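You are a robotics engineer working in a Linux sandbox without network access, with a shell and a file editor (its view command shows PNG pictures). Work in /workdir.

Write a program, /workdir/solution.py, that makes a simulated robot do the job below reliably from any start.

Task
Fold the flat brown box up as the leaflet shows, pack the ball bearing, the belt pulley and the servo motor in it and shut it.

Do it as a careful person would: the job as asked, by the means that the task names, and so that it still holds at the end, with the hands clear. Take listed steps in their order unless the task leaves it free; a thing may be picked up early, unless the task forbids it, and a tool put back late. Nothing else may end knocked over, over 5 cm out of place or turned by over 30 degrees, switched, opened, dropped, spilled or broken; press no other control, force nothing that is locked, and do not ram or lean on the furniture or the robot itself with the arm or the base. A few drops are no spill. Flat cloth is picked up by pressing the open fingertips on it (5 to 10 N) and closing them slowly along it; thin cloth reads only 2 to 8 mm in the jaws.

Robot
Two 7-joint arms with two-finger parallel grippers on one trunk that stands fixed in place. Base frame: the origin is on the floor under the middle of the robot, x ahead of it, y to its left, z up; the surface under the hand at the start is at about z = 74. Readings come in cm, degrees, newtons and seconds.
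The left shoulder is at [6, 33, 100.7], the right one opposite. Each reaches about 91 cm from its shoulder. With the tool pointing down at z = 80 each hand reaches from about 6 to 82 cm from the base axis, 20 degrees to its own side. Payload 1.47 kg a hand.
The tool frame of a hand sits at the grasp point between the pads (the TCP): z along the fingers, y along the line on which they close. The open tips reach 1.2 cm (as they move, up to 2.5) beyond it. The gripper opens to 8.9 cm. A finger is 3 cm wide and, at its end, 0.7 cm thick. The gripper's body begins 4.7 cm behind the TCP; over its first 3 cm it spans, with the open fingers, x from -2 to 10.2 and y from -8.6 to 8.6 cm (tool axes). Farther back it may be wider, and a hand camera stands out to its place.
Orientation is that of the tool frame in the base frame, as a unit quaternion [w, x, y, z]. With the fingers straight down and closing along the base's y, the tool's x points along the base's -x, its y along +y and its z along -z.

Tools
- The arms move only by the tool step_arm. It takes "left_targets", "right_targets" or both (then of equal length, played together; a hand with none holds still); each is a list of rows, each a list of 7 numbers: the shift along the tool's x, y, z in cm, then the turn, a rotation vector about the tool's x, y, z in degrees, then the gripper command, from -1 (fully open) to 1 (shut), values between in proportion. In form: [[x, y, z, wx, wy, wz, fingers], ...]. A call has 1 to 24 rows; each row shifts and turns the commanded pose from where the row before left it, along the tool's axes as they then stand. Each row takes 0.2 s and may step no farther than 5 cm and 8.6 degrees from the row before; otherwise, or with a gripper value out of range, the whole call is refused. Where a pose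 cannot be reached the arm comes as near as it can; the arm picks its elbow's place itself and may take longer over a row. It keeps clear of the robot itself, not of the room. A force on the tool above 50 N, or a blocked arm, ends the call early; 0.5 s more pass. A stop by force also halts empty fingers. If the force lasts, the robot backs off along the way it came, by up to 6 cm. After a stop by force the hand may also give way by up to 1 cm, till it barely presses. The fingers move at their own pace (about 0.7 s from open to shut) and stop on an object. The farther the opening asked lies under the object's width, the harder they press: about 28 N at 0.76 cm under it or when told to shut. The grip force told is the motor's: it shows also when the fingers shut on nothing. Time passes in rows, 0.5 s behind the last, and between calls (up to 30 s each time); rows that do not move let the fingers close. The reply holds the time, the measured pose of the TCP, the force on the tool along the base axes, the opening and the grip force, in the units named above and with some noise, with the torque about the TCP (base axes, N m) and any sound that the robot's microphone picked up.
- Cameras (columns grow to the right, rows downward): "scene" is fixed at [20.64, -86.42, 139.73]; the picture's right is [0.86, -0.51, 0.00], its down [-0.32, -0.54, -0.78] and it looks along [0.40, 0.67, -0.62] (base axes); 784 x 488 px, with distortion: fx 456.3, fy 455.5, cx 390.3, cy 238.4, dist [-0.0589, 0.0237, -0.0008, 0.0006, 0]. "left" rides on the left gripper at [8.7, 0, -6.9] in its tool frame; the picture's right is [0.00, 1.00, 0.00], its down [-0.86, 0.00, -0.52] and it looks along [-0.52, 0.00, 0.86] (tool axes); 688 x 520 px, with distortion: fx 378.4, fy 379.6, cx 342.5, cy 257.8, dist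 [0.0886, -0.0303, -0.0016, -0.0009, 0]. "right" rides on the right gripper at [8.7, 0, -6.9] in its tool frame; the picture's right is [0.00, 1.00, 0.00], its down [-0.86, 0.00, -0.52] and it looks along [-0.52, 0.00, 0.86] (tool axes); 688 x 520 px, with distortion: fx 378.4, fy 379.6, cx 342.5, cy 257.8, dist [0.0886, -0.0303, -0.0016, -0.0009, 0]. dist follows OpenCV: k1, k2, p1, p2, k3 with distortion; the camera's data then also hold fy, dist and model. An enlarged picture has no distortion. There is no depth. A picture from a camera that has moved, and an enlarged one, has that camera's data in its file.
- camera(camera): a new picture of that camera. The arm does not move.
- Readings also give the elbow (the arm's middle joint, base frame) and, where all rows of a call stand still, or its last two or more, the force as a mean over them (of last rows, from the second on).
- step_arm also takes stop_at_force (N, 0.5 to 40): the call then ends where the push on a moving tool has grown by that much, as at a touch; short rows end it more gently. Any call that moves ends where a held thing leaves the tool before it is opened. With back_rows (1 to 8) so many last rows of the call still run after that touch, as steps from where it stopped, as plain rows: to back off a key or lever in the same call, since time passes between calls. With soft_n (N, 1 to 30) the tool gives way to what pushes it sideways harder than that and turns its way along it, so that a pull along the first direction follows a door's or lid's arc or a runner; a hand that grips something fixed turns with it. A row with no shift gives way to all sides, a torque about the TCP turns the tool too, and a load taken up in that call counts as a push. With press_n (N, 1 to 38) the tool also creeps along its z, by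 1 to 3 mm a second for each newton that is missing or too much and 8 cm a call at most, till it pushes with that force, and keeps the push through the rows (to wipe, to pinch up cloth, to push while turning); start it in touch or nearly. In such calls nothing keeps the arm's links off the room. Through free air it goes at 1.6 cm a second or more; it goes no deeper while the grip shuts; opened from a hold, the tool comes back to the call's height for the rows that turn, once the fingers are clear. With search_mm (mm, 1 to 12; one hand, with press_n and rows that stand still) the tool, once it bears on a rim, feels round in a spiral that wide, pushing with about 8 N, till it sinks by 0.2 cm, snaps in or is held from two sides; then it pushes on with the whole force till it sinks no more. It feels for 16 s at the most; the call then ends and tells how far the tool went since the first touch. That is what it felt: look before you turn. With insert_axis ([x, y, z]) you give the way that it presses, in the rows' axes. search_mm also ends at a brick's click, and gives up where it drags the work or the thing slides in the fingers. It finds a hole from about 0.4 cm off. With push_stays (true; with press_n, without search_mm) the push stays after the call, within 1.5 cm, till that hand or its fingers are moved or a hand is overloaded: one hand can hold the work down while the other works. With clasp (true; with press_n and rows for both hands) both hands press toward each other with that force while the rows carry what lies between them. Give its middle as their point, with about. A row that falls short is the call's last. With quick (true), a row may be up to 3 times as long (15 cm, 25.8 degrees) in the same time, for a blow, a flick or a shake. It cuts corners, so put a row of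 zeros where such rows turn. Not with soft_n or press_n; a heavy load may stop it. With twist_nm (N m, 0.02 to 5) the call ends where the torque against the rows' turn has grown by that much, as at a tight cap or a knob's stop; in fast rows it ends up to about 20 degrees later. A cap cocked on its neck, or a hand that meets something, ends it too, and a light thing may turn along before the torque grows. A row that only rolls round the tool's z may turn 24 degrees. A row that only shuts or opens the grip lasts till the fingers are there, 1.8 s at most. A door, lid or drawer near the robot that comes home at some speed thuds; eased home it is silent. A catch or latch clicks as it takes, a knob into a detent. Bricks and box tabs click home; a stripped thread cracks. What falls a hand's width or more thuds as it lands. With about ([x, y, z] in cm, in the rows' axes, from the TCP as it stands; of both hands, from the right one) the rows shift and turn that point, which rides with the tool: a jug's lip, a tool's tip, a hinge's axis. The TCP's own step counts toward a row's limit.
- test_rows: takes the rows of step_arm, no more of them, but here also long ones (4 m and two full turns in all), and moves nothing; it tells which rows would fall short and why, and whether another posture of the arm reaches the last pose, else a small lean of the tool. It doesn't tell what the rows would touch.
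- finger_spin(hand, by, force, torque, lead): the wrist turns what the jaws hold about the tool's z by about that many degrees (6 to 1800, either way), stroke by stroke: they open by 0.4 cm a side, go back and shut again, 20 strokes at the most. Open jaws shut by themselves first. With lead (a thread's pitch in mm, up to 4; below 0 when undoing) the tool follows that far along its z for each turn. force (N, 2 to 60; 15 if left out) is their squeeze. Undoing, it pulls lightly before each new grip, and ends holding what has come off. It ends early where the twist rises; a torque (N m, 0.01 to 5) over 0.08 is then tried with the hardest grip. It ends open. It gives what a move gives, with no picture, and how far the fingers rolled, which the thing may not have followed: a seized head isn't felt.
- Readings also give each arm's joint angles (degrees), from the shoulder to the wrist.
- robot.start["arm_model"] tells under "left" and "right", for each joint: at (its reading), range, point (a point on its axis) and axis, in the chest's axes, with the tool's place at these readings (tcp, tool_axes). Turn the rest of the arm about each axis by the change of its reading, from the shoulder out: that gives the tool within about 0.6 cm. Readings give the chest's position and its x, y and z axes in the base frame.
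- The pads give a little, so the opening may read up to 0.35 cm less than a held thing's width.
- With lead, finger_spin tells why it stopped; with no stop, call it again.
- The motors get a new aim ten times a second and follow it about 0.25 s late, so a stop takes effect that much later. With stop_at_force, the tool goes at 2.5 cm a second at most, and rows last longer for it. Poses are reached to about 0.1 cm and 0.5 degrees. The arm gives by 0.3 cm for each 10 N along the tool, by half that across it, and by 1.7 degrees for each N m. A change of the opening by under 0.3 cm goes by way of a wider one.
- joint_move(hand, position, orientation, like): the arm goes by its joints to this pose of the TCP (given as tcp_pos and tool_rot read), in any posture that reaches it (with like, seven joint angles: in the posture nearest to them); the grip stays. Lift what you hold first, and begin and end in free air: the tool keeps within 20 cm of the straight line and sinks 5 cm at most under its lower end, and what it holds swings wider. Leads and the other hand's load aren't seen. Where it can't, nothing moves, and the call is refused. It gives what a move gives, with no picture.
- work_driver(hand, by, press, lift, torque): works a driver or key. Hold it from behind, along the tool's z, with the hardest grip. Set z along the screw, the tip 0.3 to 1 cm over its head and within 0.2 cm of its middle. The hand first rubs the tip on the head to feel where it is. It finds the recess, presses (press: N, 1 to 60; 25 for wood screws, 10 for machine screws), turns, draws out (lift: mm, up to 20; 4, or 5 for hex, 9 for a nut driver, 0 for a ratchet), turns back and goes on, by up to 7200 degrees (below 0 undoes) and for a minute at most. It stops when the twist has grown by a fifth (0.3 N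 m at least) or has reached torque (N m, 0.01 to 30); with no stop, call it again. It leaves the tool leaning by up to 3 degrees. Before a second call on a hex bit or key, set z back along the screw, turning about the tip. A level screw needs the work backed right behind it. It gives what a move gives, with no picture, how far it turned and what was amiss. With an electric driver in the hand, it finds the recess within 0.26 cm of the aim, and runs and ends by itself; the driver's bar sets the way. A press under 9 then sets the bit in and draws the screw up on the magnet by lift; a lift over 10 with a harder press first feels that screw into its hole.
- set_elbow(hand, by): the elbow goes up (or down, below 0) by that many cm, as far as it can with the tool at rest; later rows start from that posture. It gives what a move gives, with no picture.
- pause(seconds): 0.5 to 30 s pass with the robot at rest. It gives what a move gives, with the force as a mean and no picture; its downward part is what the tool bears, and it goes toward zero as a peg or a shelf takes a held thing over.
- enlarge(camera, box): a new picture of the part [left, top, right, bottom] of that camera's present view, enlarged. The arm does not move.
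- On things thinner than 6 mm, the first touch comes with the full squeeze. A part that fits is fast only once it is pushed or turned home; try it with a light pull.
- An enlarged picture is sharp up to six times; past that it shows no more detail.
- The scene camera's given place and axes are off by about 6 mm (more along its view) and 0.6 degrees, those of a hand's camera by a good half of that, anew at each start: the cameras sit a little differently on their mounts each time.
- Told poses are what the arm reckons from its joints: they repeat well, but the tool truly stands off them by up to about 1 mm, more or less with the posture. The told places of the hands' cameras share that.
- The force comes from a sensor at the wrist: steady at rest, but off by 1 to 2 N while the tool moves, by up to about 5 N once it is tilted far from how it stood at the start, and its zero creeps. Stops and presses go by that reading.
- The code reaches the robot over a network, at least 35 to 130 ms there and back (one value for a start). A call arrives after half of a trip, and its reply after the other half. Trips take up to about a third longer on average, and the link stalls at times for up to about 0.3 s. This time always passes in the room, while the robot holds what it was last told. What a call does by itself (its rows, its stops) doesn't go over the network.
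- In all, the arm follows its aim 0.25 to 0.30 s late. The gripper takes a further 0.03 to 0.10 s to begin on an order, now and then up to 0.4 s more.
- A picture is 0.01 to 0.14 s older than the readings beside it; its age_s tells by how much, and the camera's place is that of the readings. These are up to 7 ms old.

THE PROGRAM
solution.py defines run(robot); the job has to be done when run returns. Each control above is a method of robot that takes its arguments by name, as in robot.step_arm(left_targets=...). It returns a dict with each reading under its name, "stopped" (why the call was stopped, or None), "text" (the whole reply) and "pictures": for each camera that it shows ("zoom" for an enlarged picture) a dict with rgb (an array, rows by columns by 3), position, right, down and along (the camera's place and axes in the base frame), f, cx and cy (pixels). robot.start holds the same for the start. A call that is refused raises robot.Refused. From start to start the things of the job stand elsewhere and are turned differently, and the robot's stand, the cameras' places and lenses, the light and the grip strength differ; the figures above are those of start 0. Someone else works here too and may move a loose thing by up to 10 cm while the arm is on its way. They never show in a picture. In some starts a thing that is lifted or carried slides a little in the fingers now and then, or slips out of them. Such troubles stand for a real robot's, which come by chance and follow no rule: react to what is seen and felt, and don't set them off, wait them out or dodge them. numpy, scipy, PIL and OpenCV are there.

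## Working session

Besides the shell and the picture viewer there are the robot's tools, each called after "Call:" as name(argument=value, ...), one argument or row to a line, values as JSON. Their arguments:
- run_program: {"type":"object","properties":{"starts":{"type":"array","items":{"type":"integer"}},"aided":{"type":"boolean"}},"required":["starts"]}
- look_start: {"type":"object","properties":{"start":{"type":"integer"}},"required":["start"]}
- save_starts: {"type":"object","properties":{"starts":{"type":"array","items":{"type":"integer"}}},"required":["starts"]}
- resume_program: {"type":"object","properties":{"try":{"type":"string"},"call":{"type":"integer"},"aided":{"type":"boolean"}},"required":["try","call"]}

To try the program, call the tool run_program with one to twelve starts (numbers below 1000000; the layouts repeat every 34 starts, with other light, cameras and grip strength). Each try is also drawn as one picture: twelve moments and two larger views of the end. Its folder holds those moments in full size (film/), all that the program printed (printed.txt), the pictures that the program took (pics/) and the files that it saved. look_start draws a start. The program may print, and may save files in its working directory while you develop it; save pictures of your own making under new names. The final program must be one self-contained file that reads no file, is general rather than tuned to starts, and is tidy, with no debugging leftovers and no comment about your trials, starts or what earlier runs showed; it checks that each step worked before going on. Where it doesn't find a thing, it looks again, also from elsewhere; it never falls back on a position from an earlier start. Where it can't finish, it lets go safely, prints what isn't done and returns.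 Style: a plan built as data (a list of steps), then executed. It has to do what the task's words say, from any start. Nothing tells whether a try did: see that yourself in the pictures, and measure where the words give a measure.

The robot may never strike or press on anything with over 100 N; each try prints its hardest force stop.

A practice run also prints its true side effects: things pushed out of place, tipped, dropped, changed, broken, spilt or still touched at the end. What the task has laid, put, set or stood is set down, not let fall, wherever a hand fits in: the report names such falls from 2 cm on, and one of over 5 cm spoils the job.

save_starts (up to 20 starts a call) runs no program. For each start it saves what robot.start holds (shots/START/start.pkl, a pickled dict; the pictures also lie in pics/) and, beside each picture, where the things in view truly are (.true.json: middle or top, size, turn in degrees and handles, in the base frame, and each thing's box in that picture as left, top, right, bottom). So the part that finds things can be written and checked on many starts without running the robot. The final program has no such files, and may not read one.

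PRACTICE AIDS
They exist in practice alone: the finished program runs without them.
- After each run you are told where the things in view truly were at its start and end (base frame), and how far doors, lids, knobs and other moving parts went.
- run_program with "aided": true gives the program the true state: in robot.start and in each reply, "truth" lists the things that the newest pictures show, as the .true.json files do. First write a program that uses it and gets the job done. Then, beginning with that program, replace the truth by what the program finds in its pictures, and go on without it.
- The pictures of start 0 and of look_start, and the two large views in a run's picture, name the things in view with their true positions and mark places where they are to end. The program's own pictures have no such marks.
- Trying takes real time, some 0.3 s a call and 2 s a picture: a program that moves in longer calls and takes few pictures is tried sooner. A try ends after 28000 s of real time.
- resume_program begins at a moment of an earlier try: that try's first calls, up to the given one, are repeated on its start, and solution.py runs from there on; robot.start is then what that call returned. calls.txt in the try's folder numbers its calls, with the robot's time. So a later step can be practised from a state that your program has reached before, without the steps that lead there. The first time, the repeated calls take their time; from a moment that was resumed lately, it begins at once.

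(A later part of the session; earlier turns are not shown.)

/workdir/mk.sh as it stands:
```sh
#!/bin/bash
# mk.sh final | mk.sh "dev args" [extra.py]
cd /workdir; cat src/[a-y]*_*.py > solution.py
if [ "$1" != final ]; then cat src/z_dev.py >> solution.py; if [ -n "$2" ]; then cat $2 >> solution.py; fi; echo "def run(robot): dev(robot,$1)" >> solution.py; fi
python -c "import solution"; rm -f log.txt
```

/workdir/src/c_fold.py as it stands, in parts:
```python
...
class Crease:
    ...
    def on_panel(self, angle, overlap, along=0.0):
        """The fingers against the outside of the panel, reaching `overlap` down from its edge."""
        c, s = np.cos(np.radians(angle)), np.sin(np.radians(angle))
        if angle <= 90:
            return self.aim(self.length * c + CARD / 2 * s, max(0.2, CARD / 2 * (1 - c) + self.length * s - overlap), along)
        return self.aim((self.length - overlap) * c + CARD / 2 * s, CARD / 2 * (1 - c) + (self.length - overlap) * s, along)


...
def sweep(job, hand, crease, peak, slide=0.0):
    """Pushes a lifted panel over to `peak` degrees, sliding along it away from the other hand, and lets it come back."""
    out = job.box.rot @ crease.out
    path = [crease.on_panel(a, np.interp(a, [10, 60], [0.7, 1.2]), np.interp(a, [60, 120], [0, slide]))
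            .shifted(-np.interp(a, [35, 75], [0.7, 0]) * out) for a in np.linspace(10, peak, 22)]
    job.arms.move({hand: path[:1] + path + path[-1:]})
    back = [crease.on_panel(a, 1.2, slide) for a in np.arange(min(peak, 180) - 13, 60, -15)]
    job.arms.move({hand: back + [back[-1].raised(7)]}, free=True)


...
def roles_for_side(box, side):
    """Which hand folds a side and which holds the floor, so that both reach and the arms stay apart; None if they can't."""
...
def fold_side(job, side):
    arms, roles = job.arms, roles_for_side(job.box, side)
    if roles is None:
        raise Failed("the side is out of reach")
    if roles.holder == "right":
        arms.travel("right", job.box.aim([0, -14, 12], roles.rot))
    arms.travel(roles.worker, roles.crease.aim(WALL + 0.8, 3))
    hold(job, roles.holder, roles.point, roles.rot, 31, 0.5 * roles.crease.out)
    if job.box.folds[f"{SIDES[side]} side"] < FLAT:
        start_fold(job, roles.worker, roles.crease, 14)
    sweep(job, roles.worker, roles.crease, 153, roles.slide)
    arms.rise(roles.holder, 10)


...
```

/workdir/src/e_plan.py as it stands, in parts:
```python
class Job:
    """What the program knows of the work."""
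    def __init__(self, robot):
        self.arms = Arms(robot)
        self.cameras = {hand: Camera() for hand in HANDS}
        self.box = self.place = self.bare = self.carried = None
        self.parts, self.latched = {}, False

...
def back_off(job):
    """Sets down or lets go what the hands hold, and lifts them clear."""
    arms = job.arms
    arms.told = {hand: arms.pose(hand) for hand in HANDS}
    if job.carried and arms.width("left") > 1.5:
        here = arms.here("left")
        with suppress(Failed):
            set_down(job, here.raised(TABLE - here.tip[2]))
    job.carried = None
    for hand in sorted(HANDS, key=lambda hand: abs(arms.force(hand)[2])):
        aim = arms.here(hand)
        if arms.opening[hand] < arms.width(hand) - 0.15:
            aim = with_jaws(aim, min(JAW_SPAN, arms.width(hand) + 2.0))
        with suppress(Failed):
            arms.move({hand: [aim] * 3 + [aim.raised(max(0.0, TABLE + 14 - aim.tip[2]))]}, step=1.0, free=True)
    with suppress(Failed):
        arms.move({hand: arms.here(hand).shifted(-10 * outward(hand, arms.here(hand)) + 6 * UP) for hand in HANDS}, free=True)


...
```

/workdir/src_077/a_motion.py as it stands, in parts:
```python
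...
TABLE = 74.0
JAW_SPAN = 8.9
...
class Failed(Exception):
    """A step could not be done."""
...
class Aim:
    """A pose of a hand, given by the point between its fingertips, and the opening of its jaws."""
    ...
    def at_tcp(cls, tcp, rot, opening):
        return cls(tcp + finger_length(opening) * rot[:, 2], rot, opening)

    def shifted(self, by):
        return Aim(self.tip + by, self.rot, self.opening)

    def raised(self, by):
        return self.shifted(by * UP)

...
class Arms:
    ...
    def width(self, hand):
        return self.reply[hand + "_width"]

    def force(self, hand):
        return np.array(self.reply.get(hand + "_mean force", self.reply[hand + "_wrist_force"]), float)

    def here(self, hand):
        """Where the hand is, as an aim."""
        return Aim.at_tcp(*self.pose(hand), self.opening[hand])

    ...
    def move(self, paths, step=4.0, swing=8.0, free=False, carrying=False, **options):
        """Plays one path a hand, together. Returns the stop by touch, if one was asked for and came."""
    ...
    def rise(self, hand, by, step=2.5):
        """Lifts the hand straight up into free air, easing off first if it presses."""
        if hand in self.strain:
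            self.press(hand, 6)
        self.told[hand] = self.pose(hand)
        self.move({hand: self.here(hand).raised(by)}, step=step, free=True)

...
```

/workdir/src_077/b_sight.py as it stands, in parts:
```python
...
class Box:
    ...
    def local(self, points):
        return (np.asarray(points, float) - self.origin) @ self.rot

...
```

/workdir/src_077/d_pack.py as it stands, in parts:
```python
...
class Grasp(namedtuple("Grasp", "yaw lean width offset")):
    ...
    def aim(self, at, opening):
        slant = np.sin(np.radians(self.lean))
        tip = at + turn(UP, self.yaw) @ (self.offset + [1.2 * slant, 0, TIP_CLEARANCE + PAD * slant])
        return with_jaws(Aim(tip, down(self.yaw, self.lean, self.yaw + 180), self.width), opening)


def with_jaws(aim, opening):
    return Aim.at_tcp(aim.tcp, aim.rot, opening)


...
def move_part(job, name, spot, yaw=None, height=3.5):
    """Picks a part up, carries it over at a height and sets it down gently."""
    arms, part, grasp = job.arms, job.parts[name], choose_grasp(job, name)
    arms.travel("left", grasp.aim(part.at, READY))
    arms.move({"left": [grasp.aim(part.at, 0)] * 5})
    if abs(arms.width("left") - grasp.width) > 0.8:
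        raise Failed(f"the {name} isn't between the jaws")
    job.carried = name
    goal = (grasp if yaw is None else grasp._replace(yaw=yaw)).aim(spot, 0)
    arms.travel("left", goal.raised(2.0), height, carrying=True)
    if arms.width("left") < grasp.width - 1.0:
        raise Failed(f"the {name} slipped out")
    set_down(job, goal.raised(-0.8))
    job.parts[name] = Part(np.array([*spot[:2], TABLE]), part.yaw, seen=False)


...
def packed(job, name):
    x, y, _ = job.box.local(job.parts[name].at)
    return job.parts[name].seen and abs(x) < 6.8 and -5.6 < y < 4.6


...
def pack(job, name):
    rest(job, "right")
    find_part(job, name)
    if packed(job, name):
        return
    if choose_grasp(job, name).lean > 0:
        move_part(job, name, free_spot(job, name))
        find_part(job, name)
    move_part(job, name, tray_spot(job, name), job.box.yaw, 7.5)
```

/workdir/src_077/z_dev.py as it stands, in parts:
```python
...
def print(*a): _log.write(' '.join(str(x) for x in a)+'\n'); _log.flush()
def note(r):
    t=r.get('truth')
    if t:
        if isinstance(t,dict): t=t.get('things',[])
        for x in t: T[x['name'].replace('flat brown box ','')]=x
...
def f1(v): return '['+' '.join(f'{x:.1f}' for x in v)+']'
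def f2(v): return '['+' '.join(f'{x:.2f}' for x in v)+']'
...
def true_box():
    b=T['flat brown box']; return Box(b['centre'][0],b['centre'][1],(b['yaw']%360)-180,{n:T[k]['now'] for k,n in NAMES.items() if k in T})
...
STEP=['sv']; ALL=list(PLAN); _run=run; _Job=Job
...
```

```bash
cd /workdir && f(){ echo "-- $1"; awk -v a=$2 -v b=$3 '/^ *[0-9]+ /{n=$1} n>=a&&n<=b' runs/080_start$1/log.txt | grep -v "^left\|^right\|^chest\|^time" | sed 's/  */ /g' | cut -c1-170; }; f 116 14 26; f 118 23 34; f 121 15 27; f 123 56 64; f 124 20 34
```

```text
-- 116
 15 jm R[-15.93 -29.06 23.98] q[-18,-14,-1,128,0,66,-19] w8.89 box[-0.1 0.0 0.1]-0/0 
 16 mv L[5.71 29.29 11.38] w8.89 
parts pulley[-0.3 0.3] motor[-0.5 0.4]
 18 mv L[7.87 29.67 10.18] w7.38 
 19 touch L[7.85 29.64 0.94] w7.38 motor[78.3 7.8 74.9]/0
 20 mv L[7.79 29.66 0.31] 
Trouble in 'move the parts out of the way': the servo motor isn't between the jaws
 21 mv L[7.76 29.60 13.96] 
 22 mv R[-15.91 -29.01 23.96] w8.89 
 23 mv L[-1.89 32.19 19.88] R[-25.58 -26.33 29.90] w8.89 
 24 mv L[-1.91 32.18 21.30] w8.89 
 25 jm L[-20.65 42.90 23.99] q[10,-17,0,130,0,67,10] w8.89 
 26 jm R[-3.14 -3.15 35.43] q[14,-4,1,106,-6,60,17] w8.89 
-- 118
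 23 touch L[23.74 49.99 0.49] w4.31/27N pulley[69.6 28.0 75.0]/0
 24 mv L[23.67 50.01 9.68] w5.85 
 25 mv L[21.02 17.64 11.66] w8.88 
parts motor[0.4 -0.1]
 27 mv L[21.34 17.86 9.99] w7.39 
 28 touch L[21.43 17.85 1.56] w7.39 
 29 mv L[21.46 17.68 0.84] w4.00/28N motor[74.5 -5.2 75.0]/0 STOP stopped in row 4 (left hand): the held thing left the tool
 30 mv L[21.45 17.58 0.84] w4.00/28N 
 31 mv L[20.89 35.54 3.56] w4.00/28N motor[70.5 12.2 77.7]/0
 32 touch L[20.94 35.47 2.94] w4.00/28N motor[70.6 12.2 77.1]/0
 33 touch L[21.02 35.43 0.83] w4.00/28N motor[70.7 12.1 75.0]/0
 34 mv L[20.88 35.54 9.99] w5.52 
-- 121
 15 jm R[-5.91 -36.32 23.96] q[-19,-14,0,128,0,66,-19] w8.87 box[-0.1 -0.0 0.1]-1/0 
 16 mv L[-20.92 10.81 11.45] w8.87 
parts bearing[-0.7 -0.1] motor[-0.6 0.1]
 18 mv L[-18.68 11.19 9.98] w7.40 
 19 touch L[-18.75 11.12 1.00] w7.40 
 20 mv L[-18.75 11.15 0.37] w4.19/28N 
 21 mv L[-4.77 26.23 3.43] w4.19/28N motor[54.7 15.6 78.1]/0
 22 touch L[-4.82 26.23 2.41] motor[54.7 15.5 74.9]/0 STOP stopped in row 1 (left hand): the held thing left the tool
Trouble in 'move the parts out of the way': stopped in row 1 (left hand): the held thing left the tool; the commanded pose is now the measured one
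 23 mv L[-4.78 26.22 13.99] 
 24 mv R[-5.90 -36.24 23.95] w8.87 
 25 mv L[-14.57 28.06 20.01] R[-15.79 -34.60 29.97] w8.87 
 26 mv L[-14.56 28.05 21.23] w8.87 
 27 jm L[-17.62 34.82 24.04] q[10,-17,0,130,0,66,10] w8.87 
-- 123
 56 mv L[-16.75 -0.05 1.26]F[-15.5 2.2 -0.6] Sn=14
 57 mv L[-16.31 -0.05 2.49]F[-16.4 2.9 3.5] Sn=28
 58 mv L[-15.39 -0.06 3.79]F[-12.1 2.3 6.6] box[0.1 -0.1 0.1]-1/0 Sn=45
 59 mv L[-17.97 0.03 0.27] Sn=18
 60 mv L[-8.36 4.79 2.66]F[-10.4 0.4 10.2] Sn=144 Efn=-18 Ebn=-18
 61 mv L[-14.07 5.08 10.69] R[1.03 -2.52 0.32]F[5.4 1.9 32.6] Sn=73 Efn=-6 Ebn=-6
 62 press R[0.96 -2.42 0.52]F[-0.6 0.2 3.3] w1.39 box[-0.1 -0.2 0.1]0/0 STOP stopped in row 2 (right hand): the force on the tool passed its limit at 50 N (the readings a
stops so far: 1, the hardest at 50 N
stopped in row 2 (right hand): the force on the tool passed its limit at 50 N (the readings are from after the stop); the commanded pose is now the measured one
Trouble in 'fold up the near side': stopped in row 2 (right hand): the force on the tool passed its limit at 50 N (the readings are from after the stop); the commanded po
 63 mv L[-13.98 5.02 14.02] box[-0.0 -0.1 0.1]-1/0 Sn=72
 64 mv R[1.04 -2.65 13.76] 
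-- 124
 20 press L[1.00 2.59 0.29]F[7.9 -2.6 29.3] 
 21 mv R[-17.71 -0.04 2.98] 
 22 touch R[-17.81 -0.01 0.64] 
 23 touch R[-17.85 0.01 0.02] 
 24 mv R[-17.77 0.08 0.16] 
 25 touch R[-16.97 -0.00 0.18] 
 26 mv R[-16.96 0.06 0.04]F[-9.7 0.2 5.2] 
 27 mv R[-16.96 0.06 0.04]F[-14.6 -0.7 7.0] 
 28 mv R[-16.92 0.06 0.71]F[-13.9 2.3 -0.4] Sn=7
 29 mv R[-16.72 0.04 1.69]F[-14.0 2.2 -0.6] Sn=18
 30 mv R[-16.25 0.03 2.71]F[-14.5 1.0 3.0] Sn=30
 31 mv R[-15.55 0.05 3.70]F[-13.2 -0.6 6.5] Sn=44
 32 mv R[-18.12 0.03 0.27] Sn=18
 33 mv R[-16.68 -0.01 0.24] box[0.1 -0.1 0.1]0/0 Sn=17 STOP stopped in row 3 (left hand): the force on the tool passed its limit at 50 N (the readings are from after the 
stops so far: 1, the hardest at 50 N
stopped in row 3 (left hand): the force on the tool passed its limit at 50 N (the readings are from after the stop); the commanded pose is now the measured one
Trouble in 'fold up the near side': stopped in row 3 (left hand): the force on the tool passed its limit at 50 N (the readings are from after the stop); the commanded pos
 34 mv L[0.99 2.60 0.40]F[-0.1 -0.6 3.0] R[-16.73 -0.06 13.96] 
```

```bash
cd /workdir && grep -h "hardest at" runs/0[5-8]*/log.txt | sed 's/.*hardest at//' | sort | uniq -c; grep -H "left the tool" runs/0[6-8]*/log.txt | grep -v Trouble | grep "motor\|pulley\|bearing" | sed 's/  */ /g; s/runs.//; s/log.txt//' | cut -c1-130; echo; grep -H -B1 "passed its limit" runs/07[4-9]*/log.txt runs/08*/log.txt | grep -v "Trouble\|stops so far\|txt:stopped" | sed 's/  */ /g; s/runs.//; s/log.txt//' | cut -c1-150
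```

```text
     14  50 N
067_start2/: 31 mv L[1.60 26.23 3.50] pulley[64.0 15.0 74.9]/0 STOP stopped in row 5 (left hand): the held thing left the tool
080_start118/: 29 mv L[21.46 17.68 0.84] w4.00/28N motor[74.5 -5.2 75.0]/0 STOP stopped in row 4 (left hand): the held thing left 
080_start121/: 22 touch L[-4.82 26.23 2.41] motor[54.7 15.5 74.9]/0 STOP stopped in row 1 (left hand): the held thing left the too

074_start1/- 66 mv L[1.23 2.51 0.32]F[6.6 -0.9 25.7] R[-16.17 -0.09 1.25]F[-17.6 -0.6 0.5] box[0.6 0.3 0.1]-0/0 Sn=13
074_start1/: 67 mv L[1.38 2.50 0.49]F[-1.1 1.0 2.6] R[-15.77 -0.12 1.64] box[1.1 0.3 0.1]1/0 Sn=0 STOP stopped in row 4 (left hand): the force on the 
--
--
074_start1/- 93 mv R[-16.58 -0.01 1.38]F[-15.5 -0.1 0.0] box[0.2 0.2 0.1]-0/0 Sn=15
074_start1/: 94 mv R[-16.13 0.00 1.82] box[0.4 0.2 0.1]-0/0 Sn=2 STOP stopped in row 4 (left hand): the force on the tool passed its limit at 50 N (th
--
--
074_start30/- 58 mv L[-16.22 0.04 1.34]F[-16.8 1.0 -0.4] box[0.5 -0.1 0.1]-0/0 Sn=14
074_start30/: 59 mv L[-16.04 0.03 1.43] box[1.0 -0.1 0.1]-1/0 Sn=0 STOP stopped in row 3 (right hand): the force on the tool passed its limit at 50 N 
--
--
074_start30/- 86 mv L[-16.72 -0.02 1.24]F[-16.9 0.4 -0.3] Sn=13
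074_start30/: 87 mv L[-16.18 -0.04 1.75] box[0.4 -0.0 0.1]-0/0 Sn=0 STOP stopped in row 3 (right hand): the force on the tool passed its limit at 50 N
--
--
074_start30/-114 mv L[-16.63 -0.05 1.34]F[-15.5 1.6 -0.1] box[0.2 -0.0 0.1]0/0 Sn=14
074_start30/:115 mv L[-16.15 -0.10 2.13]F[-18.2 2.1 1.4] R[1.13 -2.45 0.47]F[3.5 -3.8 33.9] box[0.4 0.0 0.1]-1/0 Sn=3 STOP stopped in row 5 (right han
--
--
080_start123/- 61 mv L[-14.07 5.08 10.69] R[1.03 -2.52 0.32]F[5.4 1.9 32.6] Sn=73 Efn=-6 Ebn=-6
080_start123/: 62 press R[0.96 -2.42 0.52]F[-0.6 0.2 3.3] w1.39 box[-0.1 -0.2 0.1]0/0 STOP stopped in row 2 (right hand): the force on the tool passed
--
--
080_start124/- 32 mv R[-18.12 0.03 0.27] Sn=18
080_start124/: 33 mv R[-16.68 -0.01 0.24] box[0.1 -0.1 0.1]0/0 Sn=17 STOP stopped in row 3 (left hand): the force on the tool passed its limit at 50 N
--
```

```bash
cd /workdir && grep -H "press [LR].* w[0-9]" runs/077*/log.txt runs/080*/log.txt | sed 's/  */ /g; s/runs.//; s/log.txt//' | cut -c1-110 | head; echo; python - <<'EOF'
import glob,re,numpy as np
for d in sorted(glob.glob('runs/077*')+glob.glob('runs/080*')):
    step=None; out={}
    for l in open(d+'/log.txt'):
        if l.startswith('=='): step=int(l.split()[1]); continue
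        if step in (4,6) and re.match(r' *\d+ ',l):
            o=out.setdefault(step,{'hold':[], 'box':[], 'push':[]})
            for m in re.finditer(r'[LR]\[(\S+) (\S+) (\S+)\]F\[(\S+) (\S+) (\S+)\]',l):
                v=list(map(float,m.groups()))
                if abs(v[0])<3 and v[5]>15: o['hold'].append(v[5])
                if abs(v[0])>14: o['push'].append(np.linalg.norm(v[3:]))
            m=re.search(r'box\[(\S+) (\S+)',l)
            if m: o['box'].append(float(m[1]))
    print(d[-3:],' | '.join(f"hold {min(o['hold']):.0f}-{max(o['hold']):.0f} push {max(o['push']):.0f} slip {np.ptp(o['box'] or [0]):.1f}" for o in out.values()))
EOF
```

```text
080_start123/: 62 press R[0.96 -2.42 0.52]F[-0.6 0.2 3.3] w1.39 box[-0.1 -0.2 0.1]0/0 STOP stopped in row 2 (r

108 hold 30-32 push 17 slip 0.1 | hold 30-30 push 14 slip 0.0
109 hold 29-33 push 16 slip 0.2 | hold 29-32 push 15 slip 0.0
110 hold 29-31 push 15 slip 0.0 | hold 30-30 push 14 slip 0.0
111 hold 30-32 push 16 slip 0.1 | hold 30-30 push 15 slip 0.0
112 hold 30-32 push 16 slip 0.0 | hold 30-30 push 15 slip 0.0
113 hold 30-32 push 18 slip 0.0 | hold 30-32 push 15 slip 0.0
114 hold 29-32 push 17 slip 0.0 | hold 30-30 push 15 slip 0.0
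117 hold 30-30 push 17 slip 0.1 | hold 30-30 push 16 slip 0.0
116 hold 26-29 push 16 slip 0.1 | hold 29-32 push 15 slip 0.1
118 hold 26-29 push 15 slip 0.1 | hold 29-29 push 15 slip 0.0
119 hold 29-31 push 15 slip 0.0 | hold 30-32 push 15 slip 0.1
120 hold 30-30 push 16 slip 0.1 | hold 30-30 push 14 slip 0.0
121 hold 30-32 push 15 slip 0.1 | hold 29-31 push 14 slip 0.1
122 hold 30-30 push 18 slip 0.0 | hold 29-29 push 14 slip 0.0
123 hold 30-33 push 17 slip 0.2 | hold 29-29 push 14 slip 0.1
124 hold 29-32 push 16 slip 0.2 | hold 30-32 push 15 slip 0.0
125 hold 29-32 push 16 slip 0.0 | hold 30-30 push 15 slip 0.0
126 hold 26-30 push 17 slip 0.1 | hold 30-30 push 16 slip 0.1
127 hold 29-32 push 17 slip 0.1 | hold 30-32 push 15 slip 0.0
128 hold 30-32 push 16 slip 0.1 | hold 30-32 push 14 slip 0.1
```

```bash
cd /workdir && grep "\[1\]\|^see 3" runs/080_start124/log.txt | head -3; cat > dev/x_spike.py <<'EOF'
def run2(robot):
    global JOB
    note(robot.start); job=JOB=Job(robot); job.box=true_box(); arms=job.arms
    roles=roles_for_side(job.box,-1); crease=roles.crease
    crease.hinge+= (16.96-1.5-15.47)*crease.out
    out = job.box.rot @ crease.out
    path = [crease.on_panel(a, np.interp(a, [10, 60], [0.7, 1.2]), np.interp(a, [60, 120], [0, roles.slide])).shifted(-np.interp(a, [35, 75], [0.7, 0]) * out) for a in np.linspace(10, 153, 22)]
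    for p in path[:1]+path[:9]:
        arms.move({'right':[p]})
        print('   L',f1(arms.force('left')@job.box.rot),arms.width('left'),arms.reply['left_finger_force'],f2(job.box.local(arms.here('left').tip)), f2(arms.reply['left_wrist_torque']))
    arms.rise('left',10)
_d=dev
def dev(robot,*a):
    try: run2(robot)
    except Failed as e: print(e)
EOF
./mk.sh "0" dev/x_spike.py
```

```text
see 3 0.98 d[-0.04  0.14] -0.30 
see 3 0.99 d[ 0.02  0.10] -0.31 
see 3 0.99 d[ 0.03  0.01] -0.38 LID=-2/-0 [0.19 0.12 0.19 0.09 -0.03 -0.05]
```

Call:
resume_program(
  try="080_start124",
  call=32,
  aided=true,
)

```text
start 124: the program ran to its end; ended at 77 s after 11 calls; force stops 0; side effects: none; picture: runs/081_start124/film.png
truly, at the start (base frame, cm): flat brown box middle [48.6, -11.9, 74.1], turned 159.0 degrees; ball bearing middle [46.5, 25.1, 74.9], turned -44.0 degrees; flat brown box inside top [48.5, -12.1, 74.3], turned 159.0 degrees; belt pulley middle [39.7, 16.9, 74.9], turned -12.0 degrees; servo motor middle [53.6, 14.0, 74.9], turned 106.0 degrees; flat brown box back wall middle [44.4, -22.5, 74.1], turned to -0.0 degrees (shut 90.0, open 0.0); blue plug middle [57.6, 52.6, 74.7], turned -93.0 degrees; flat brown box right side middle [36.6, -7.2, 74.1], turned to 0.0 degrees (shut 90.0, open 0.0); flat brown box right back ear middle [32.5, -17.7, 74.1], turned to 0.0 degrees (shut 90.0, open 0.0); flat brown box front wall middle [52.7, -1.4, 74.1], turned to -0.0 degrees (shut 90.0, open 0.0); flat brown box left side middle [60.5, -16.6, 74.1], turned to 0.0 degrees (shut 90.0, open 0.0); flat brown box right front ear middle [40.7, 3.2, 74.1], turned to -0.0 degrees (shut 90.0, open 0.0); flat brown box left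 back ear middle [56.4, -27.1, 74.1], turned to 0.0 degrees (shut 90.0, open 0.0); flat brown box wall top middle [53.8, 1.4, 74.1], turned to -0.0 degrees (shut 90.0, open 0.0); flat brown box lid middle [40.5, -32.5, 74.1], turned to -0.0 degrees (shut 90.0, open 0.0); flat brown box right lid wing middle [29.4, -28.6, 74.1], turned to 0.0 degrees (shut 90.0, open 0.0)
truly, at the end (base frame, cm): flat brown box middle [50.5, -12.7, 74.2], turned 159.0 degrees; ball bearing middle [46.5, 25.1, 74.9], turned -44.0 degrees; flat brown box inside top [50.4, -12.9, 74.3], turned 159.0 degrees; belt pulley middle [39.7, 16.9, 74.9], turned -12.0 degrees; servo motor middle [53.6, 14.0, 74.9], turned 106.0 degrees; flat brown box right side middle [38.9, -8.2, 75.5], turned to 29.3 degrees (shut 90.0, open 0.0); flat brown box right back ear middle [34.8, -18.7, 75.4], turned to 0.0 degrees (shut 90.0, open 0.0); flat brown box front wall middle [54.6, -2.1, 74.2], turned to -0.0 degrees (shut 90.0, open 0.0); flat brown box right front ear middle [43.0, 2.3, 75.5], turned to 0.0 degrees (shut 90.0, open 0.0); flat brown box wall top middle [55.7, 0.6, 74.2], turned to -0.0 degrees (shut 90.0, open 0.0); flat brown box inner wall middle [56.7, 3.4, 74.2], turned to -0.0 degrees (shut 90.0, open 0.0); flat brown box back wall middle [46.4, -23.3, 74.2], turned to 0.0 degrees (shut 90.0, open 0.0); flat brown box left side middle [62.5, -17.3, 74.2], turned to 0.4 degrees (shut 90.0, open 0.0); flat brown box left front ear middle [66.5, -6.8, 74.2], turned to 0.1 degrees (shut 90.0, open 0.0); flat brown box right lid wing middle [31.4, -29.4, 74.2], turned to 0.0 degrees (shut 90.0, open 0.0); flat brown box left back ear middle [58.4, -27.8, 74.2], turned to 0.1 degrees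 (shut 90.0, open 0.0)
truly, parts that move: flat brown box back wall turns from 90 (shut) to 0 (open) degrees: -0 at the start, -0 to 0.1 on the way, 0 at the end; flat brown box right side turns from 90 (shut) to 0 (open) degrees: 0 at the start, 0 to 63.9 on the way, 29.3 at the end; flat brown box right back ear turns from 90 (shut) to 0 (open) degrees: 0 at the start, 0 to 0 on the way, 0 at the end; flat brown box front wall turns from 90 (shut) to 0 (open) degrees: -0 at the start, -0 to -0 on the way, -0 at the end; flat brown box left side turns from 90 (shut) to 0 (open) degrees: 0 at the start, 0 to 0.4 on the way, 0.4 at the end; flat brown box right front ear turns from 90 (shut) to 0 (open) degrees: -0 at the start, -0 to -0 on the way, 0 at the end; flat brown box left back ear turns from 90 (shut) to 0 (open) degrees: 0 at the start, 0 to 0.1 on the way, 0.1 at the end; flat brown box wall top turns from 90 (shut) to 0 (open) degrees: -0 at the start, -0 to -0 on the way, -0 at the end
```

```bash
cd /workdir && sed 's/  */ /g' runs/081_start124/log.txt | cut -c1-150
```

```text
 1 mv L[1.05 2.58 0.30]F[7.5 -2.6 30.2] R[-16.70 -0.00 0.23]F[-10.5 0.4 3.2] box[0.0 0.0 0.1]0/0 Sn=17
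 L [7.5 -2.6 30.2] 0.0 19.3 [1.05 2.58 0.30] [-0.28 0.17 0.09]
 2 mv R[-16.70 -0.00 0.23]F[-10.6 0.3 3.1] 
 L [7.3 -2.5 30.5] 0.0 19.4 [1.05 2.58 0.30] [-0.29 0.19 0.09]
 3 mv R[-16.53 -0.02 0.71]F[-9.2 -0.1 2.3] Sn=22
 L [7.1 -2.4 30.6] 0.0 19.3 [1.05 2.58 0.30] [-0.28 0.17 0.11]
 4 mv R[-16.28 -0.03 1.28]F[-9.1 0.4 2.6] Sn=29
 L [7.1 -2.4 30.7] 0.0 19.4 [1.05 2.58 0.30] [-0.27 0.17 0.10]
 5 mv R[-15.95 -0.02 1.83]F[-8.0 -0.1 2.4] Sn=36
 L [7.2 -2.4 30.8] 0.0 19.9 [1.05 2.58 0.30] [-0.26 0.20 0.09]
 6 mv R[-15.66 -0.01 2.24]F[-6.8 0.3 1.2] Sn=41
 L [7.1 -2.3 30.7] 0.0 19.9 [1.05 2.59 0.30] [-0.28 0.18 0.08]
 7 mv R[-15.31 -0.03 2.60]F[-5.4 0.2 0.0] Sn=47
 L [6.7 -2.2 31.0] 0.0 19.2 [1.05 2.59 0.30] [-0.27 0.20 0.09]
 8 mv R[-14.91 -0.04 2.97]F[-4.1 1.0 -1.5] Sn=53
 L [7.2 -2.4 30.7] 0.0 19.5 [1.04 2.59 0.30] [-0.26 0.21 0.08]
 9 mv R[-14.50 -0.05 3.31]F[-4.0 0.6 -0.8] Sn=58
 L [7.0 -2.3 30.9] 0.0 19.0 [1.04 2.59 0.30] [-0.28 0.21 0.08]
 10 mv R[-14.09 -0.28 3.67]F[-3.9 1.5 -0.5] Sn=64
 L [7.1 -2.2 30.9] 0.0 19.2 [1.04 2.60 0.30] [-0.28 0.24 0.09]
 11 mv L[-0.20 2.80 7.50] box[2.1 -0.1 0.2]0/0 Sn=29
```

```bash
cd /workdir && python - <<'EOF'
def sub(p,a,b):
    s=open(p).read(); assert s.count(a)==1,(p,a,s.count(a)); open(p,'w').write(s.replace(a,b))
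sub('src/c_fold.py','job.arms.move({hand: path[:1] + path + path[-1:]})','job.arms.move({hand: [path[0].shifted(gap * out) for gap in (0.9, 0.5, 0.2)] + path + path[-1:]})')
sub('src/c_fold.py','np.linspace(10, peak, 22)]','np.linspace(10, peak, 22)]')
sub('src/c_fold.py','roles.rot, 31, 0.5','roles.rot, 29, 0.5')
sub('src/d_pack.py','''    job.carried = name
''','''    job.carried = name
    job.dropped.add(name)
''') if 0 else None
sub('src/d_pack.py','return job.parts[name].seen and abs(x)','return job.parts[name].seen and name not in job.dropped and abs(x)')
sub('src/d_pack.py','''        return
    if choose_grasp''','''        return
    job.dropped.discard(name)
    if choose_grasp''')
sub('src/e_plan.py','self.parts, self.latched = {}, False','self.parts, self.dropped, self.latched = {}, set(), False')
sub('src/e_plan.py','''            set_down(job, here.raised(TABLE - here.tip[2]))
''','''            set_down(job, here.raised(TABLE - here.tip[2]))
    elif job.carried:
        job.dropped.add(job.carried)
''')
EOF
cat > dev/x_drop.py <<'EOF'
_sd=set_down; _once=[]
def set_down(job, lowest):
    if STEP[0] in ('s12','s13','s14') and job.carried not in _once:
        _once.append(job.carried)
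        arms=job.arms
        off={'ball bearing':(-0.8,-3.0,5),'belt pulley':(1.0,4.0,5),'servo motor':(0.5,-3,5)}[job.carried]
        here=arms.here('left').shifted(job.box.rot@np.array(off))
        arms.move({'left':[here]*2})
        arms.move({'left':[with_jaws(here,8.9)]*4})
        raise Failed('test drop')
    _sd(job,lowest)
EOF
grep -n "== 12" -B3 runs/080_start120/log.txt | cut -c1-100;  ./mk.sh "12,15,(51,-17),4,(-0.17,0.09,0.19,0.15,0.09,0.04)" dev/x_drop.py
```

```text
290-286 jm R[-3.37 -3.03 35.41] q[33,-14,2,114,-12,63,39] w8.88 
291-288 jm R[-3.31 -21.01 35.42] q[9,-28,1,127,-4,61,11] w8.88 
292-see 2 0.97 d[-0.07 -0.01]  0.40 
293:== 12 pack the ball bearing 641.5
```

Call:
resume_program(
  try="080_start120",
  call=288,
  aided=true,
)

```text
start 120: the program crashed; ended at 679 s after 17 calls; force stops 0; side effects: spares box is still touched; spares box right back ear is still touched; spare bearing was dropped, not set down; ball bearing was let fall 6 cm into its place; picture: runs/082_start120/film.png
truly, at the start (base frame, cm): flat brown box middle [52.5, -12.2, 74.1], turned 175.0 degrees; ball bearing middle [53.0, 31.9, 74.9], turned 129.0 degrees; flat brown box inside top [52.5, -12.4, 74.3], turned 175.0 degrees; belt pulley middle [67.0, 19.0, 74.9], turned 168.0 degrees; servo motor middle [44.2, 19.6, 74.9], turned 142.0 degrees; flat brown box right side middle [39.8, -11.1, 74.1], turned to 0.0 degrees (shut 90.0, open 0.0); flat brown box right front ear middle [40.8, 0.1, 74.1], turned to -0.0 degrees (shut 90.0, open 0.0); flat brown box front wall middle [53.5, -1.0, 74.1], turned to -0.0 degrees (shut 90.0, open 0.0); flat brown box wall top middle [53.8, 2.0, 74.1], turned to -0.0 degrees (shut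 90.0, open 0.0); flat brown box inner wall middle [54.1, 4.9, 74.1], turned to -0.0 degrees (shut 90.0, open 0.0); flat brown box right back ear middle [38.8, -22.3, 74.1], turned to 0.0 degrees (shut 90.0, open 0.0); flat brown box back wall middle [51.5, -23.5, 74.1], turned to -0.0 degrees (shut 90.0, open 0.0); flat brown box left side middle [65.3, -13.4, 74.1], turned to 0.0 degrees (shut 90.0, open 0.0); flat brown box left front ear middle [66.3, -2.2, 74.1], turned to -0.0 degrees (shut 90.0, open 0.0); flat brown box left back ear middle [64.2, -24.6, 74.1], turned to 0.0 degrees (shut 90.0, open 0.0); flat brown box right lid wing middle [38.8, -33.6, 74.1], turned to 0.0 degrees (shut 90.0, open 0.0)
truly, at the end (base frame, cm): flat brown box middle [51.3, -6.0, 74.1], turned 179.0 degrees; ball bearing middle [44.9, -7.8, 75.2], turned 133.0 degrees; flat brown box inside top [51.3, -6.2, 74.3], turned 179.0 degrees; belt pulley middle [67.0, 19.0, 74.9], turned 168.0 degrees; servo motor middle [44.2, 19.6, 74.9], turned 142.0 degrees; flat brown box right side middle [41.1, -5.9, 76.8], turned to 88.7 degrees (shut 90.0, open 0.0); flat brown box right back ear middle [43.9, -14.6, 76.9], turned to 82.7 degrees (shut 90.0, open 0.0); flat brown box back wall middle [51.2, -17.0, 75.4], turned to 28.9 degrees (shut 90.0, open 0.0); flat brown box inner wall middle [51.4, 1.9, 77.0], turned to 98.7 degrees (shut 90.0, open 0.0); flat brown box wall top middle [51.4, 2.3, 79.5], turned to 80.4 degrees (shut 90.0, open 0.0); flat brown box left back ear middle [58.5, -14.8, 76.9], turned to 82.6 degrees (shut 90.0, open 0.0); flat brown box left side middle [61.5, -6.2, 76.8], turned to 88.7 degrees (shut 90.0, open 0.0); flat brown box lid flap middle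 [50.9, -33.9, 86.7], turned to 55.2 degrees (shut 90.0, open 0.0); flat brown box right lid wing middle [41.4, -25.7, 82.6], turned to 90.3 degrees (shut 90.0, open 0.0); flat brown box lid middle [51.0, -26.5, 80.6], turned to -0.5 degrees (shut 90.0, open 0.0); box leaflet middle [87.4, -1.5, 87.3], turned -87.0 degrees
truly, parts that move: flat brown box right side turns from 90 (shut) to 0 (open) degrees: 0 at the start, 0 to 145.4 on the way, 88.7 at the end; flat brown box right front ear turns from 90 (shut) to 0 (open) degrees: -0 at the start, -22.5 to 151.7 on the way, 89.6 at the end; flat brown box front wall turns from 90 (shut) to 0 (open) degrees: -0 at the start, -0 to 93.4 on the way, 89.5 at the end; flat brown box wall top turns from 90 (shut) to 0 (open) degrees: -0 at the start, -0 to 98.8 on the way, 80.4 at the end; flat brown box inner wall turns from 90 (shut) to 0 (open) degrees: -0 at the start, -0 to 109.3 on the way, 98.7 at the end; flat brown box right back ear turns from 90 (shut) to 0 (open) degrees: 0 at the start, -22.5 to 152 on the way, 82.7 at the end; flat brown box back wall turns from 90 (shut) to 0 (open) degrees: -0 at the start, -1.6 to 29.3 on the way, 28.9 at the end; flat brown box left side turns from 90 (shut) to 0 (open) degrees: 0 at the start, 0 to 139.4 on the way, 88.7 at the end
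 **{hand + "_targets": self.rows(hand, path[:done]) for hand, path in paths.items()},
                      **options)
  File "solution.py", line 1343, in _traced
    r=_call(self,control,**a); trace(self,control,a); return r
  File "solution.py", line 128, in call
    self.reply = getattr(self.robot, control)(**arguments)
                 ~~~~~~~~~~~~~~~~~~~~~~~~~~~~^^^^^^^^^^^^^
           ~~~~~~~~~~~~^^
Refused: -1.3325842696629215 is not a number from -1 to 1

During handling of the above exception, another exception occurred:

Traceback (most recent call last):
  File "solution.py", line 1398, in run
    def run(robot): dev(robot,12,15,(51,-17),4,(-0.17,0.09,0.19,0.15,0.09,0.04))
                    ~~~^^^^^^^^^^^^^^^^^^^^^^^^^^^^^^^^^^^^^^^^^^^^^^^^^^^^^^^^^
  File "solution.py", line 1380, in dev
    PLAN[:]=ALL[first:last+1]; _run(robot)
                               ~~~~^^^^^^^
  File "solution.py", line 1282, in run
    back_off(job)
    ~~~~~~~~^^^^^
  File "solution.py", line 1201, in back_off
    set_down(job, here.raised(TABLE - here.tip[2]))
    ~~~~~~~~^^^^^^^^^^^^^^^^^^^^^^^^^^^^^^^^^^^^^^^
  File "solution.py", line 1397, in set_down
    _sd(job,lowest)
    ~~~^^^^^^^^^^^^
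  File "solution.py", line 1049, in set_down
    arms.move({"left": [rest] * 3 + [rest.raised(9)]}, step=2.0, free=True)
    ~~~~~~~~~^^^^^^^^^^^^^^^^^^^^^^^^^^^^^^^^^^^^^^^^^^^^^^^^^^^^^^^^^^^^^^
  File "solution.py", line 164, in move
    reply = self.call("step_arm", **{hand + "_targets": self.rows(hand, path[:done]) for hand, path in paths.items()},
  File "solution.py", line 1343, in _traced
    r=_call(self,control,**a); trace(self,control,a); return r
  File "solution.py", line 128, in call
    self.reply = getattr(self.robot, control)(**arguments)
                 ~~~~~~~~~~~~~~~~~~~~~~~~~~~~^^^^^^^^^^^^^
Refused: -1.3325842696629215 is not a number from -1 to 1
```

```bash
cd /workdir && python - <<'EOF'
def sub(p,a,b,n=1):
    s=open(p).read(); assert s.count(a)==n,(p,a,s.count(a)); open(p,'w').write(s.replace(a,b))
sub('src/d_pack.py','''    return Aim.at_tcp(aim.tcp, aim.rot, opening)
''','''    return Aim.at_tcp(aim.tcp, aim.rot, min(opening, JAW_SPAN))
''')
sub('src/e_plan.py','aim = with_jaws(aim, min(JAW_SPAN, arms.width(hand) + 2.0))','aim = with_jaws(aim, arms.width(hand) + 2.0)')
sub('src/e_plan.py','with suppress(Failed):','with suppress(Failed, arms.robot.Refused):',3)
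sub('dev/x_drop.py',"        arms.move({'left':[with_jaws(here,8.9)]*4})\n","        arms.move({'left':[with_jaws(here,7)]*4+[with_jaws(here,0)]*5})\n")
EOF
grep -n "dropped" src/*.py; ./mk.sh "12,15,(51,-17),4,(-0.17,0.09,0.19,0.15,0.09,0.04)" dev/x_drop.py
```

```text
src/d_pack.py:109:    return job.parts[name].seen and name not in job.dropped and abs(x) < 6.8 and -5.6 < y < 4.6
src/d_pack.py:125:    job.dropped.discard(name)
src/e_plan.py:10:        self.parts, self.dropped, self.latched = {}, set(), False
src/e_plan.py:117:        job.dropped.add(job.carried)
```

Call:
resume_program(
  try="080_start120",
  call=288,
  aided=true,
)

```text
start 120: the program ran to its end; ended at 957 s after 142 calls; force stops 0; side effects: spare bearing was dropped, not set down; spare servo was dropped, not set down; ball bearing was let fall 6 cm into its place; servo motor was let fall 7 cm into its place; picture: runs/083_start120/film.png
truly, at the start (base frame, cm): flat brown box middle [52.5, -12.2, 74.1], turned 175.0 degrees; ball bearing middle [53.0, 31.9, 74.9], turned 129.0 degrees; flat brown box inside top [52.5, -12.4, 74.3], turned 175.0 degrees; belt pulley middle [67.0, 19.0, 74.9], turned 168.0 degrees; servo motor middle [44.2, 19.6, 74.9], turned 142.0 degrees; flat brown box right side middle [39.8, -11.1, 74.1], turned to 0.0 degrees (shut 90.0, open 0.0); flat brown box right front ear middle [40.8, 0.1, 74.1], turned to -0.0 degrees (shut 90.0, open 0.0); flat brown box front wall middle [53.5, -1.0, 74.1], turned to -0.0 degrees (shut 90.0, open 0.0); flat brown box wall top middle [53.8, 2.0, 74.1], turned to -0.0 degrees (shut 90.0, open 0.0); flat brown box inner wall middle [54.1, 4.9, 74.1], turned to -0.0 degrees (shut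 90.0, open 0.0); flat brown box right back ear middle [38.8, -22.3, 74.1], turned to 0.0 degrees (shut 90.0, open 0.0); flat brown box back wall middle [51.5, -23.5, 74.1], turned to -0.0 degrees (shut 90.0, open 0.0); flat brown box left side middle [65.3, -13.4, 74.1], turned to 0.0 degrees (shut 90.0, open 0.0); flat brown box left front ear middle [66.3, -2.2, 74.1], turned to -0.0 degrees (shut 90.0, open 0.0); flat brown box left back ear middle [64.2, -24.6, 74.1], turned to 0.0 degrees (shut 90.0, open 0.0); flat brown box right lid wing middle [38.8, -33.6, 74.1], turned to 0.0 degrees (shut 90.0, open 0.0)
truly, at the end (base frame, cm): flat brown box middle [51.3, -5.9, 74.1], turned 179.0 degrees; ball bearing middle [45.7, -4.7, 75.2], turned 117.0 degrees; flat brown box inside top [51.3, -6.1, 74.3], turned 179.0 degrees; belt pulley middle [51.4, -7.1, 75.2], turned -55.0 degrees; servo motor middle [56.9, -4.9, 75.2], turned 179.0 degrees; flat brown box wall top middle [51.4, 2.4, 79.5], turned to 80.5 degrees (shut 90.0, open 0.0); flat brown box front wall middle [51.5, 2.8, 76.8], turned to 89.5 degrees (shut 90.0, open 0.0); flat brown box inner wall middle [51.4, 2.1, 77.0], turned to 98.6 degrees (shut 90.0, open 0.0); flat brown box lid flap middle [51.4, 1.7, 77.0], turned to 89.6 degrees (shut 90.0, open 0.0); flat brown box left front ear middle [58.7, 2.3, 76.8], turned to 89.6 degrees (shut 90.0, open 0.0); flat brown box back wall middle [51.2, -14.6, 76.8], turned to 90.1 degrees (shut 90.0, open 0.0); flat brown box right back ear middle [44.0, -14.1, 76.8], turned to 89.7 degrees (shut 90.0, open 0.0); flat brown box lid middle [51.3, -6.4, 79.3], turned to 90.7 degrees (shut 90.0, open 0.0); flat brown box left back ear middle [58.5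, -14.3, 76.8], turned to 89.7 degrees (shut 90.0, open 0.0); flat brown box right lid wing middle [41.6, -5.9, 77.3], turned to 90.2 degrees (shut 90.0, open 0.0); flat brown box right side middle [41.2, -5.8, 76.8], turned to 89.3 degrees (shut 90.0, open 0.0)
truly, parts that move: flat brown box right side turns from 90 (shut) to 0 (open) degrees: 0 at the start, 0 to 89.3 on the way, 89.3 at the end; flat brown box right front ear turns from 90 (shut) to 0 (open) degrees: -0 at the start, -0 to 89.7 on the way, 89.6 at the end; flat brown box front wall turns from 90 (shut) to 0 (open) degrees: -0 at the start, -0 to 89.6 on the way, 89.5 at the end; flat brown box wall top turns from 90 (shut) to 0 (open) degrees: -0 at the start, -0 to 80.5 on the way, 80.5 at the end; flat brown box inner wall turns from 90 (shut) to 0 (open) degrees: -0 at the start, -0 to 98.7 on the way, 98.6 at the end; flat brown box right back ear turns from 90 (shut) to 0 (open) degrees: 0 at the start, 0 to 90 on the way, 89.7 at the end; flat brown box back wall turns from 90 (shut) to 0 (open) degrees: -0 at the start, -0 to 90.5 on the way, 90.1 at the end; flat brown box left side turns from 90 (shut) to 0 (open) degrees: 0 at the start, 0 to 89.3 on the way, 89.3 at the end
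```

```bash
cd /workdir && ./sm 083 | cut -c1-200; sed 's/  */ /g' runs/083_start120/log.txt | grep "bearing\[\|pulley\[\|motor\[\|Trouble\|==" | grep -v "^parts" | cut -c1-130
```

```text
--- 083_start120
[12] Trouble in 'pack the ball bearing': test drop
[12] see 2 0.99 d[-0.02 -0.07] 0.22
[13] Trouble in 'pack the belt pulley': test drop
[13] see 2 0.99 d[-0.05 -0.06] 0.28
[14] Trouble in 'pack the servo motor': test drop
[14] see 2 0.99 d[-0.09 -0.04] 0.33
[15] see 3 0.95 d[-0.01 -0.40] 0.05 WT=106/80
[15] The box is folded, packed and shut.
[15] END Sf=89 Sn=89 Eff=90 Efn=90 Ebf=90 Ebn=90 FW=90 WT=80 IW=99 BW=90 LID=91 Wf=90 Wn=90 FL=90 {'ball bearing': '[-5.6 1.1 1.2]', 'belt pulley': '[0.1 -1.2 1.2]', 'servo motor': '[5.6 1.1 1.2]'}
worst pose error 0.4
== 12 pack the ball bearing 641.5
 9 mv L[-5.62 1.24 7.77]F[0.5 0.2 -1.7] w4.64/25N bearing[45.9 -4.6 82.4]/0
 10 touch L[-5.63 1.22 2.61] w4.64/26N bearing[45.9 -4.7 77.2]/0
 11 mv L[-6.49 -1.76 7.61] w4.64/26N bearing[45.0 -7.6 82.2]/0
 12 mv L[-6.48 -1.76 7.49] bearing[45.0 -7.7 75.2]/0
Trouble in 'pack the ball bearing': test drop
 28 mv L[-6.18 -1.27 0.42]F[-0.3 0.2 2.0] w4.67/26N box[0.1 0.1 0.1]-0/0 bearing[44.9 -7.3 75.2]/0
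 29 mv L[-5.67 1.16 7.58] w4.67/26N bearing[45.5 -4.8 82.4]/1
 30 touch L[-5.58 1.20 2.56] w4.67/26N bearing[45.6 -4.8 77.4]/0
 31 touch L[-5.48 1.22 0.43] w4.67/26N bearing[45.7 -4.7 75.2]/0
== 13 pack the belt pulley 721.4
 46 mv L[0.00 -1.30 7.46] w4.40/26N pulley[51.5 -7.3 82.1]/0
 47 touch L[0.10 -1.16 2.60] w4.40/26N pulley[51.5 -7.1 77.2]/1
 48 mv L[0.97 2.76 7.51] w4.40/26N pulley[52.5 -3.2 82.1]/1
 49 mv L[0.97 2.77 7.51] pulley[52.4 -3.2 75.2]/0
Trouble in 'pack the belt pulley': test drop
 66 mv L[-0.01 -1.24 7.44] w4.35/26N pulley[51.3 -7.2 82.3]/0
 67 touch L[0.01 -1.21 2.62] w4.35/25N pulley[51.3 -7.2 77.5]/1
 68 touch L[0.04 -1.21 0.35] w4.35/26N pulley[51.3 -7.1 75.3]/0
== 14 pack the servo motor 809.0
 83 mv L[6.88 1.49 7.54] w4.19/25N motor[57.1 -4.5 82.1]/1
 84 touch L[6.71 1.44 2.59] w4.19/26N motor[57.0 -4.6 77.1]/0
 85 mv L[7.18 -1.57 7.73] w4.19/26N motor[57.4 -7.6 82.3]/0
 86 mv L[7.19 -1.56 7.66] motor[57.3 -7.7 75.2]/0
Trouble in 'pack the servo motor': test drop
102 mv L[7.25 -1.03 0.37] w3.60/26N motor[57.3 -7.3 75.3]/0
103 mv L[6.74 1.53 7.36] w3.60/26N motor[56.8 -4.7 82.3]/1
104 touch L[6.82 1.39 2.62] w3.60/26N motor[56.9 -4.9 77.5]/1
105 touch L[6.85 1.34 0.39] w3.60/26N motor[56.9 -4.9 75.3]/0
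== 15 shut the lid 890.7
```

```bash
cd /workdir && ./mk.sh "0,99,None,3"; cp -r src src_084
```

```text
(no output)
```

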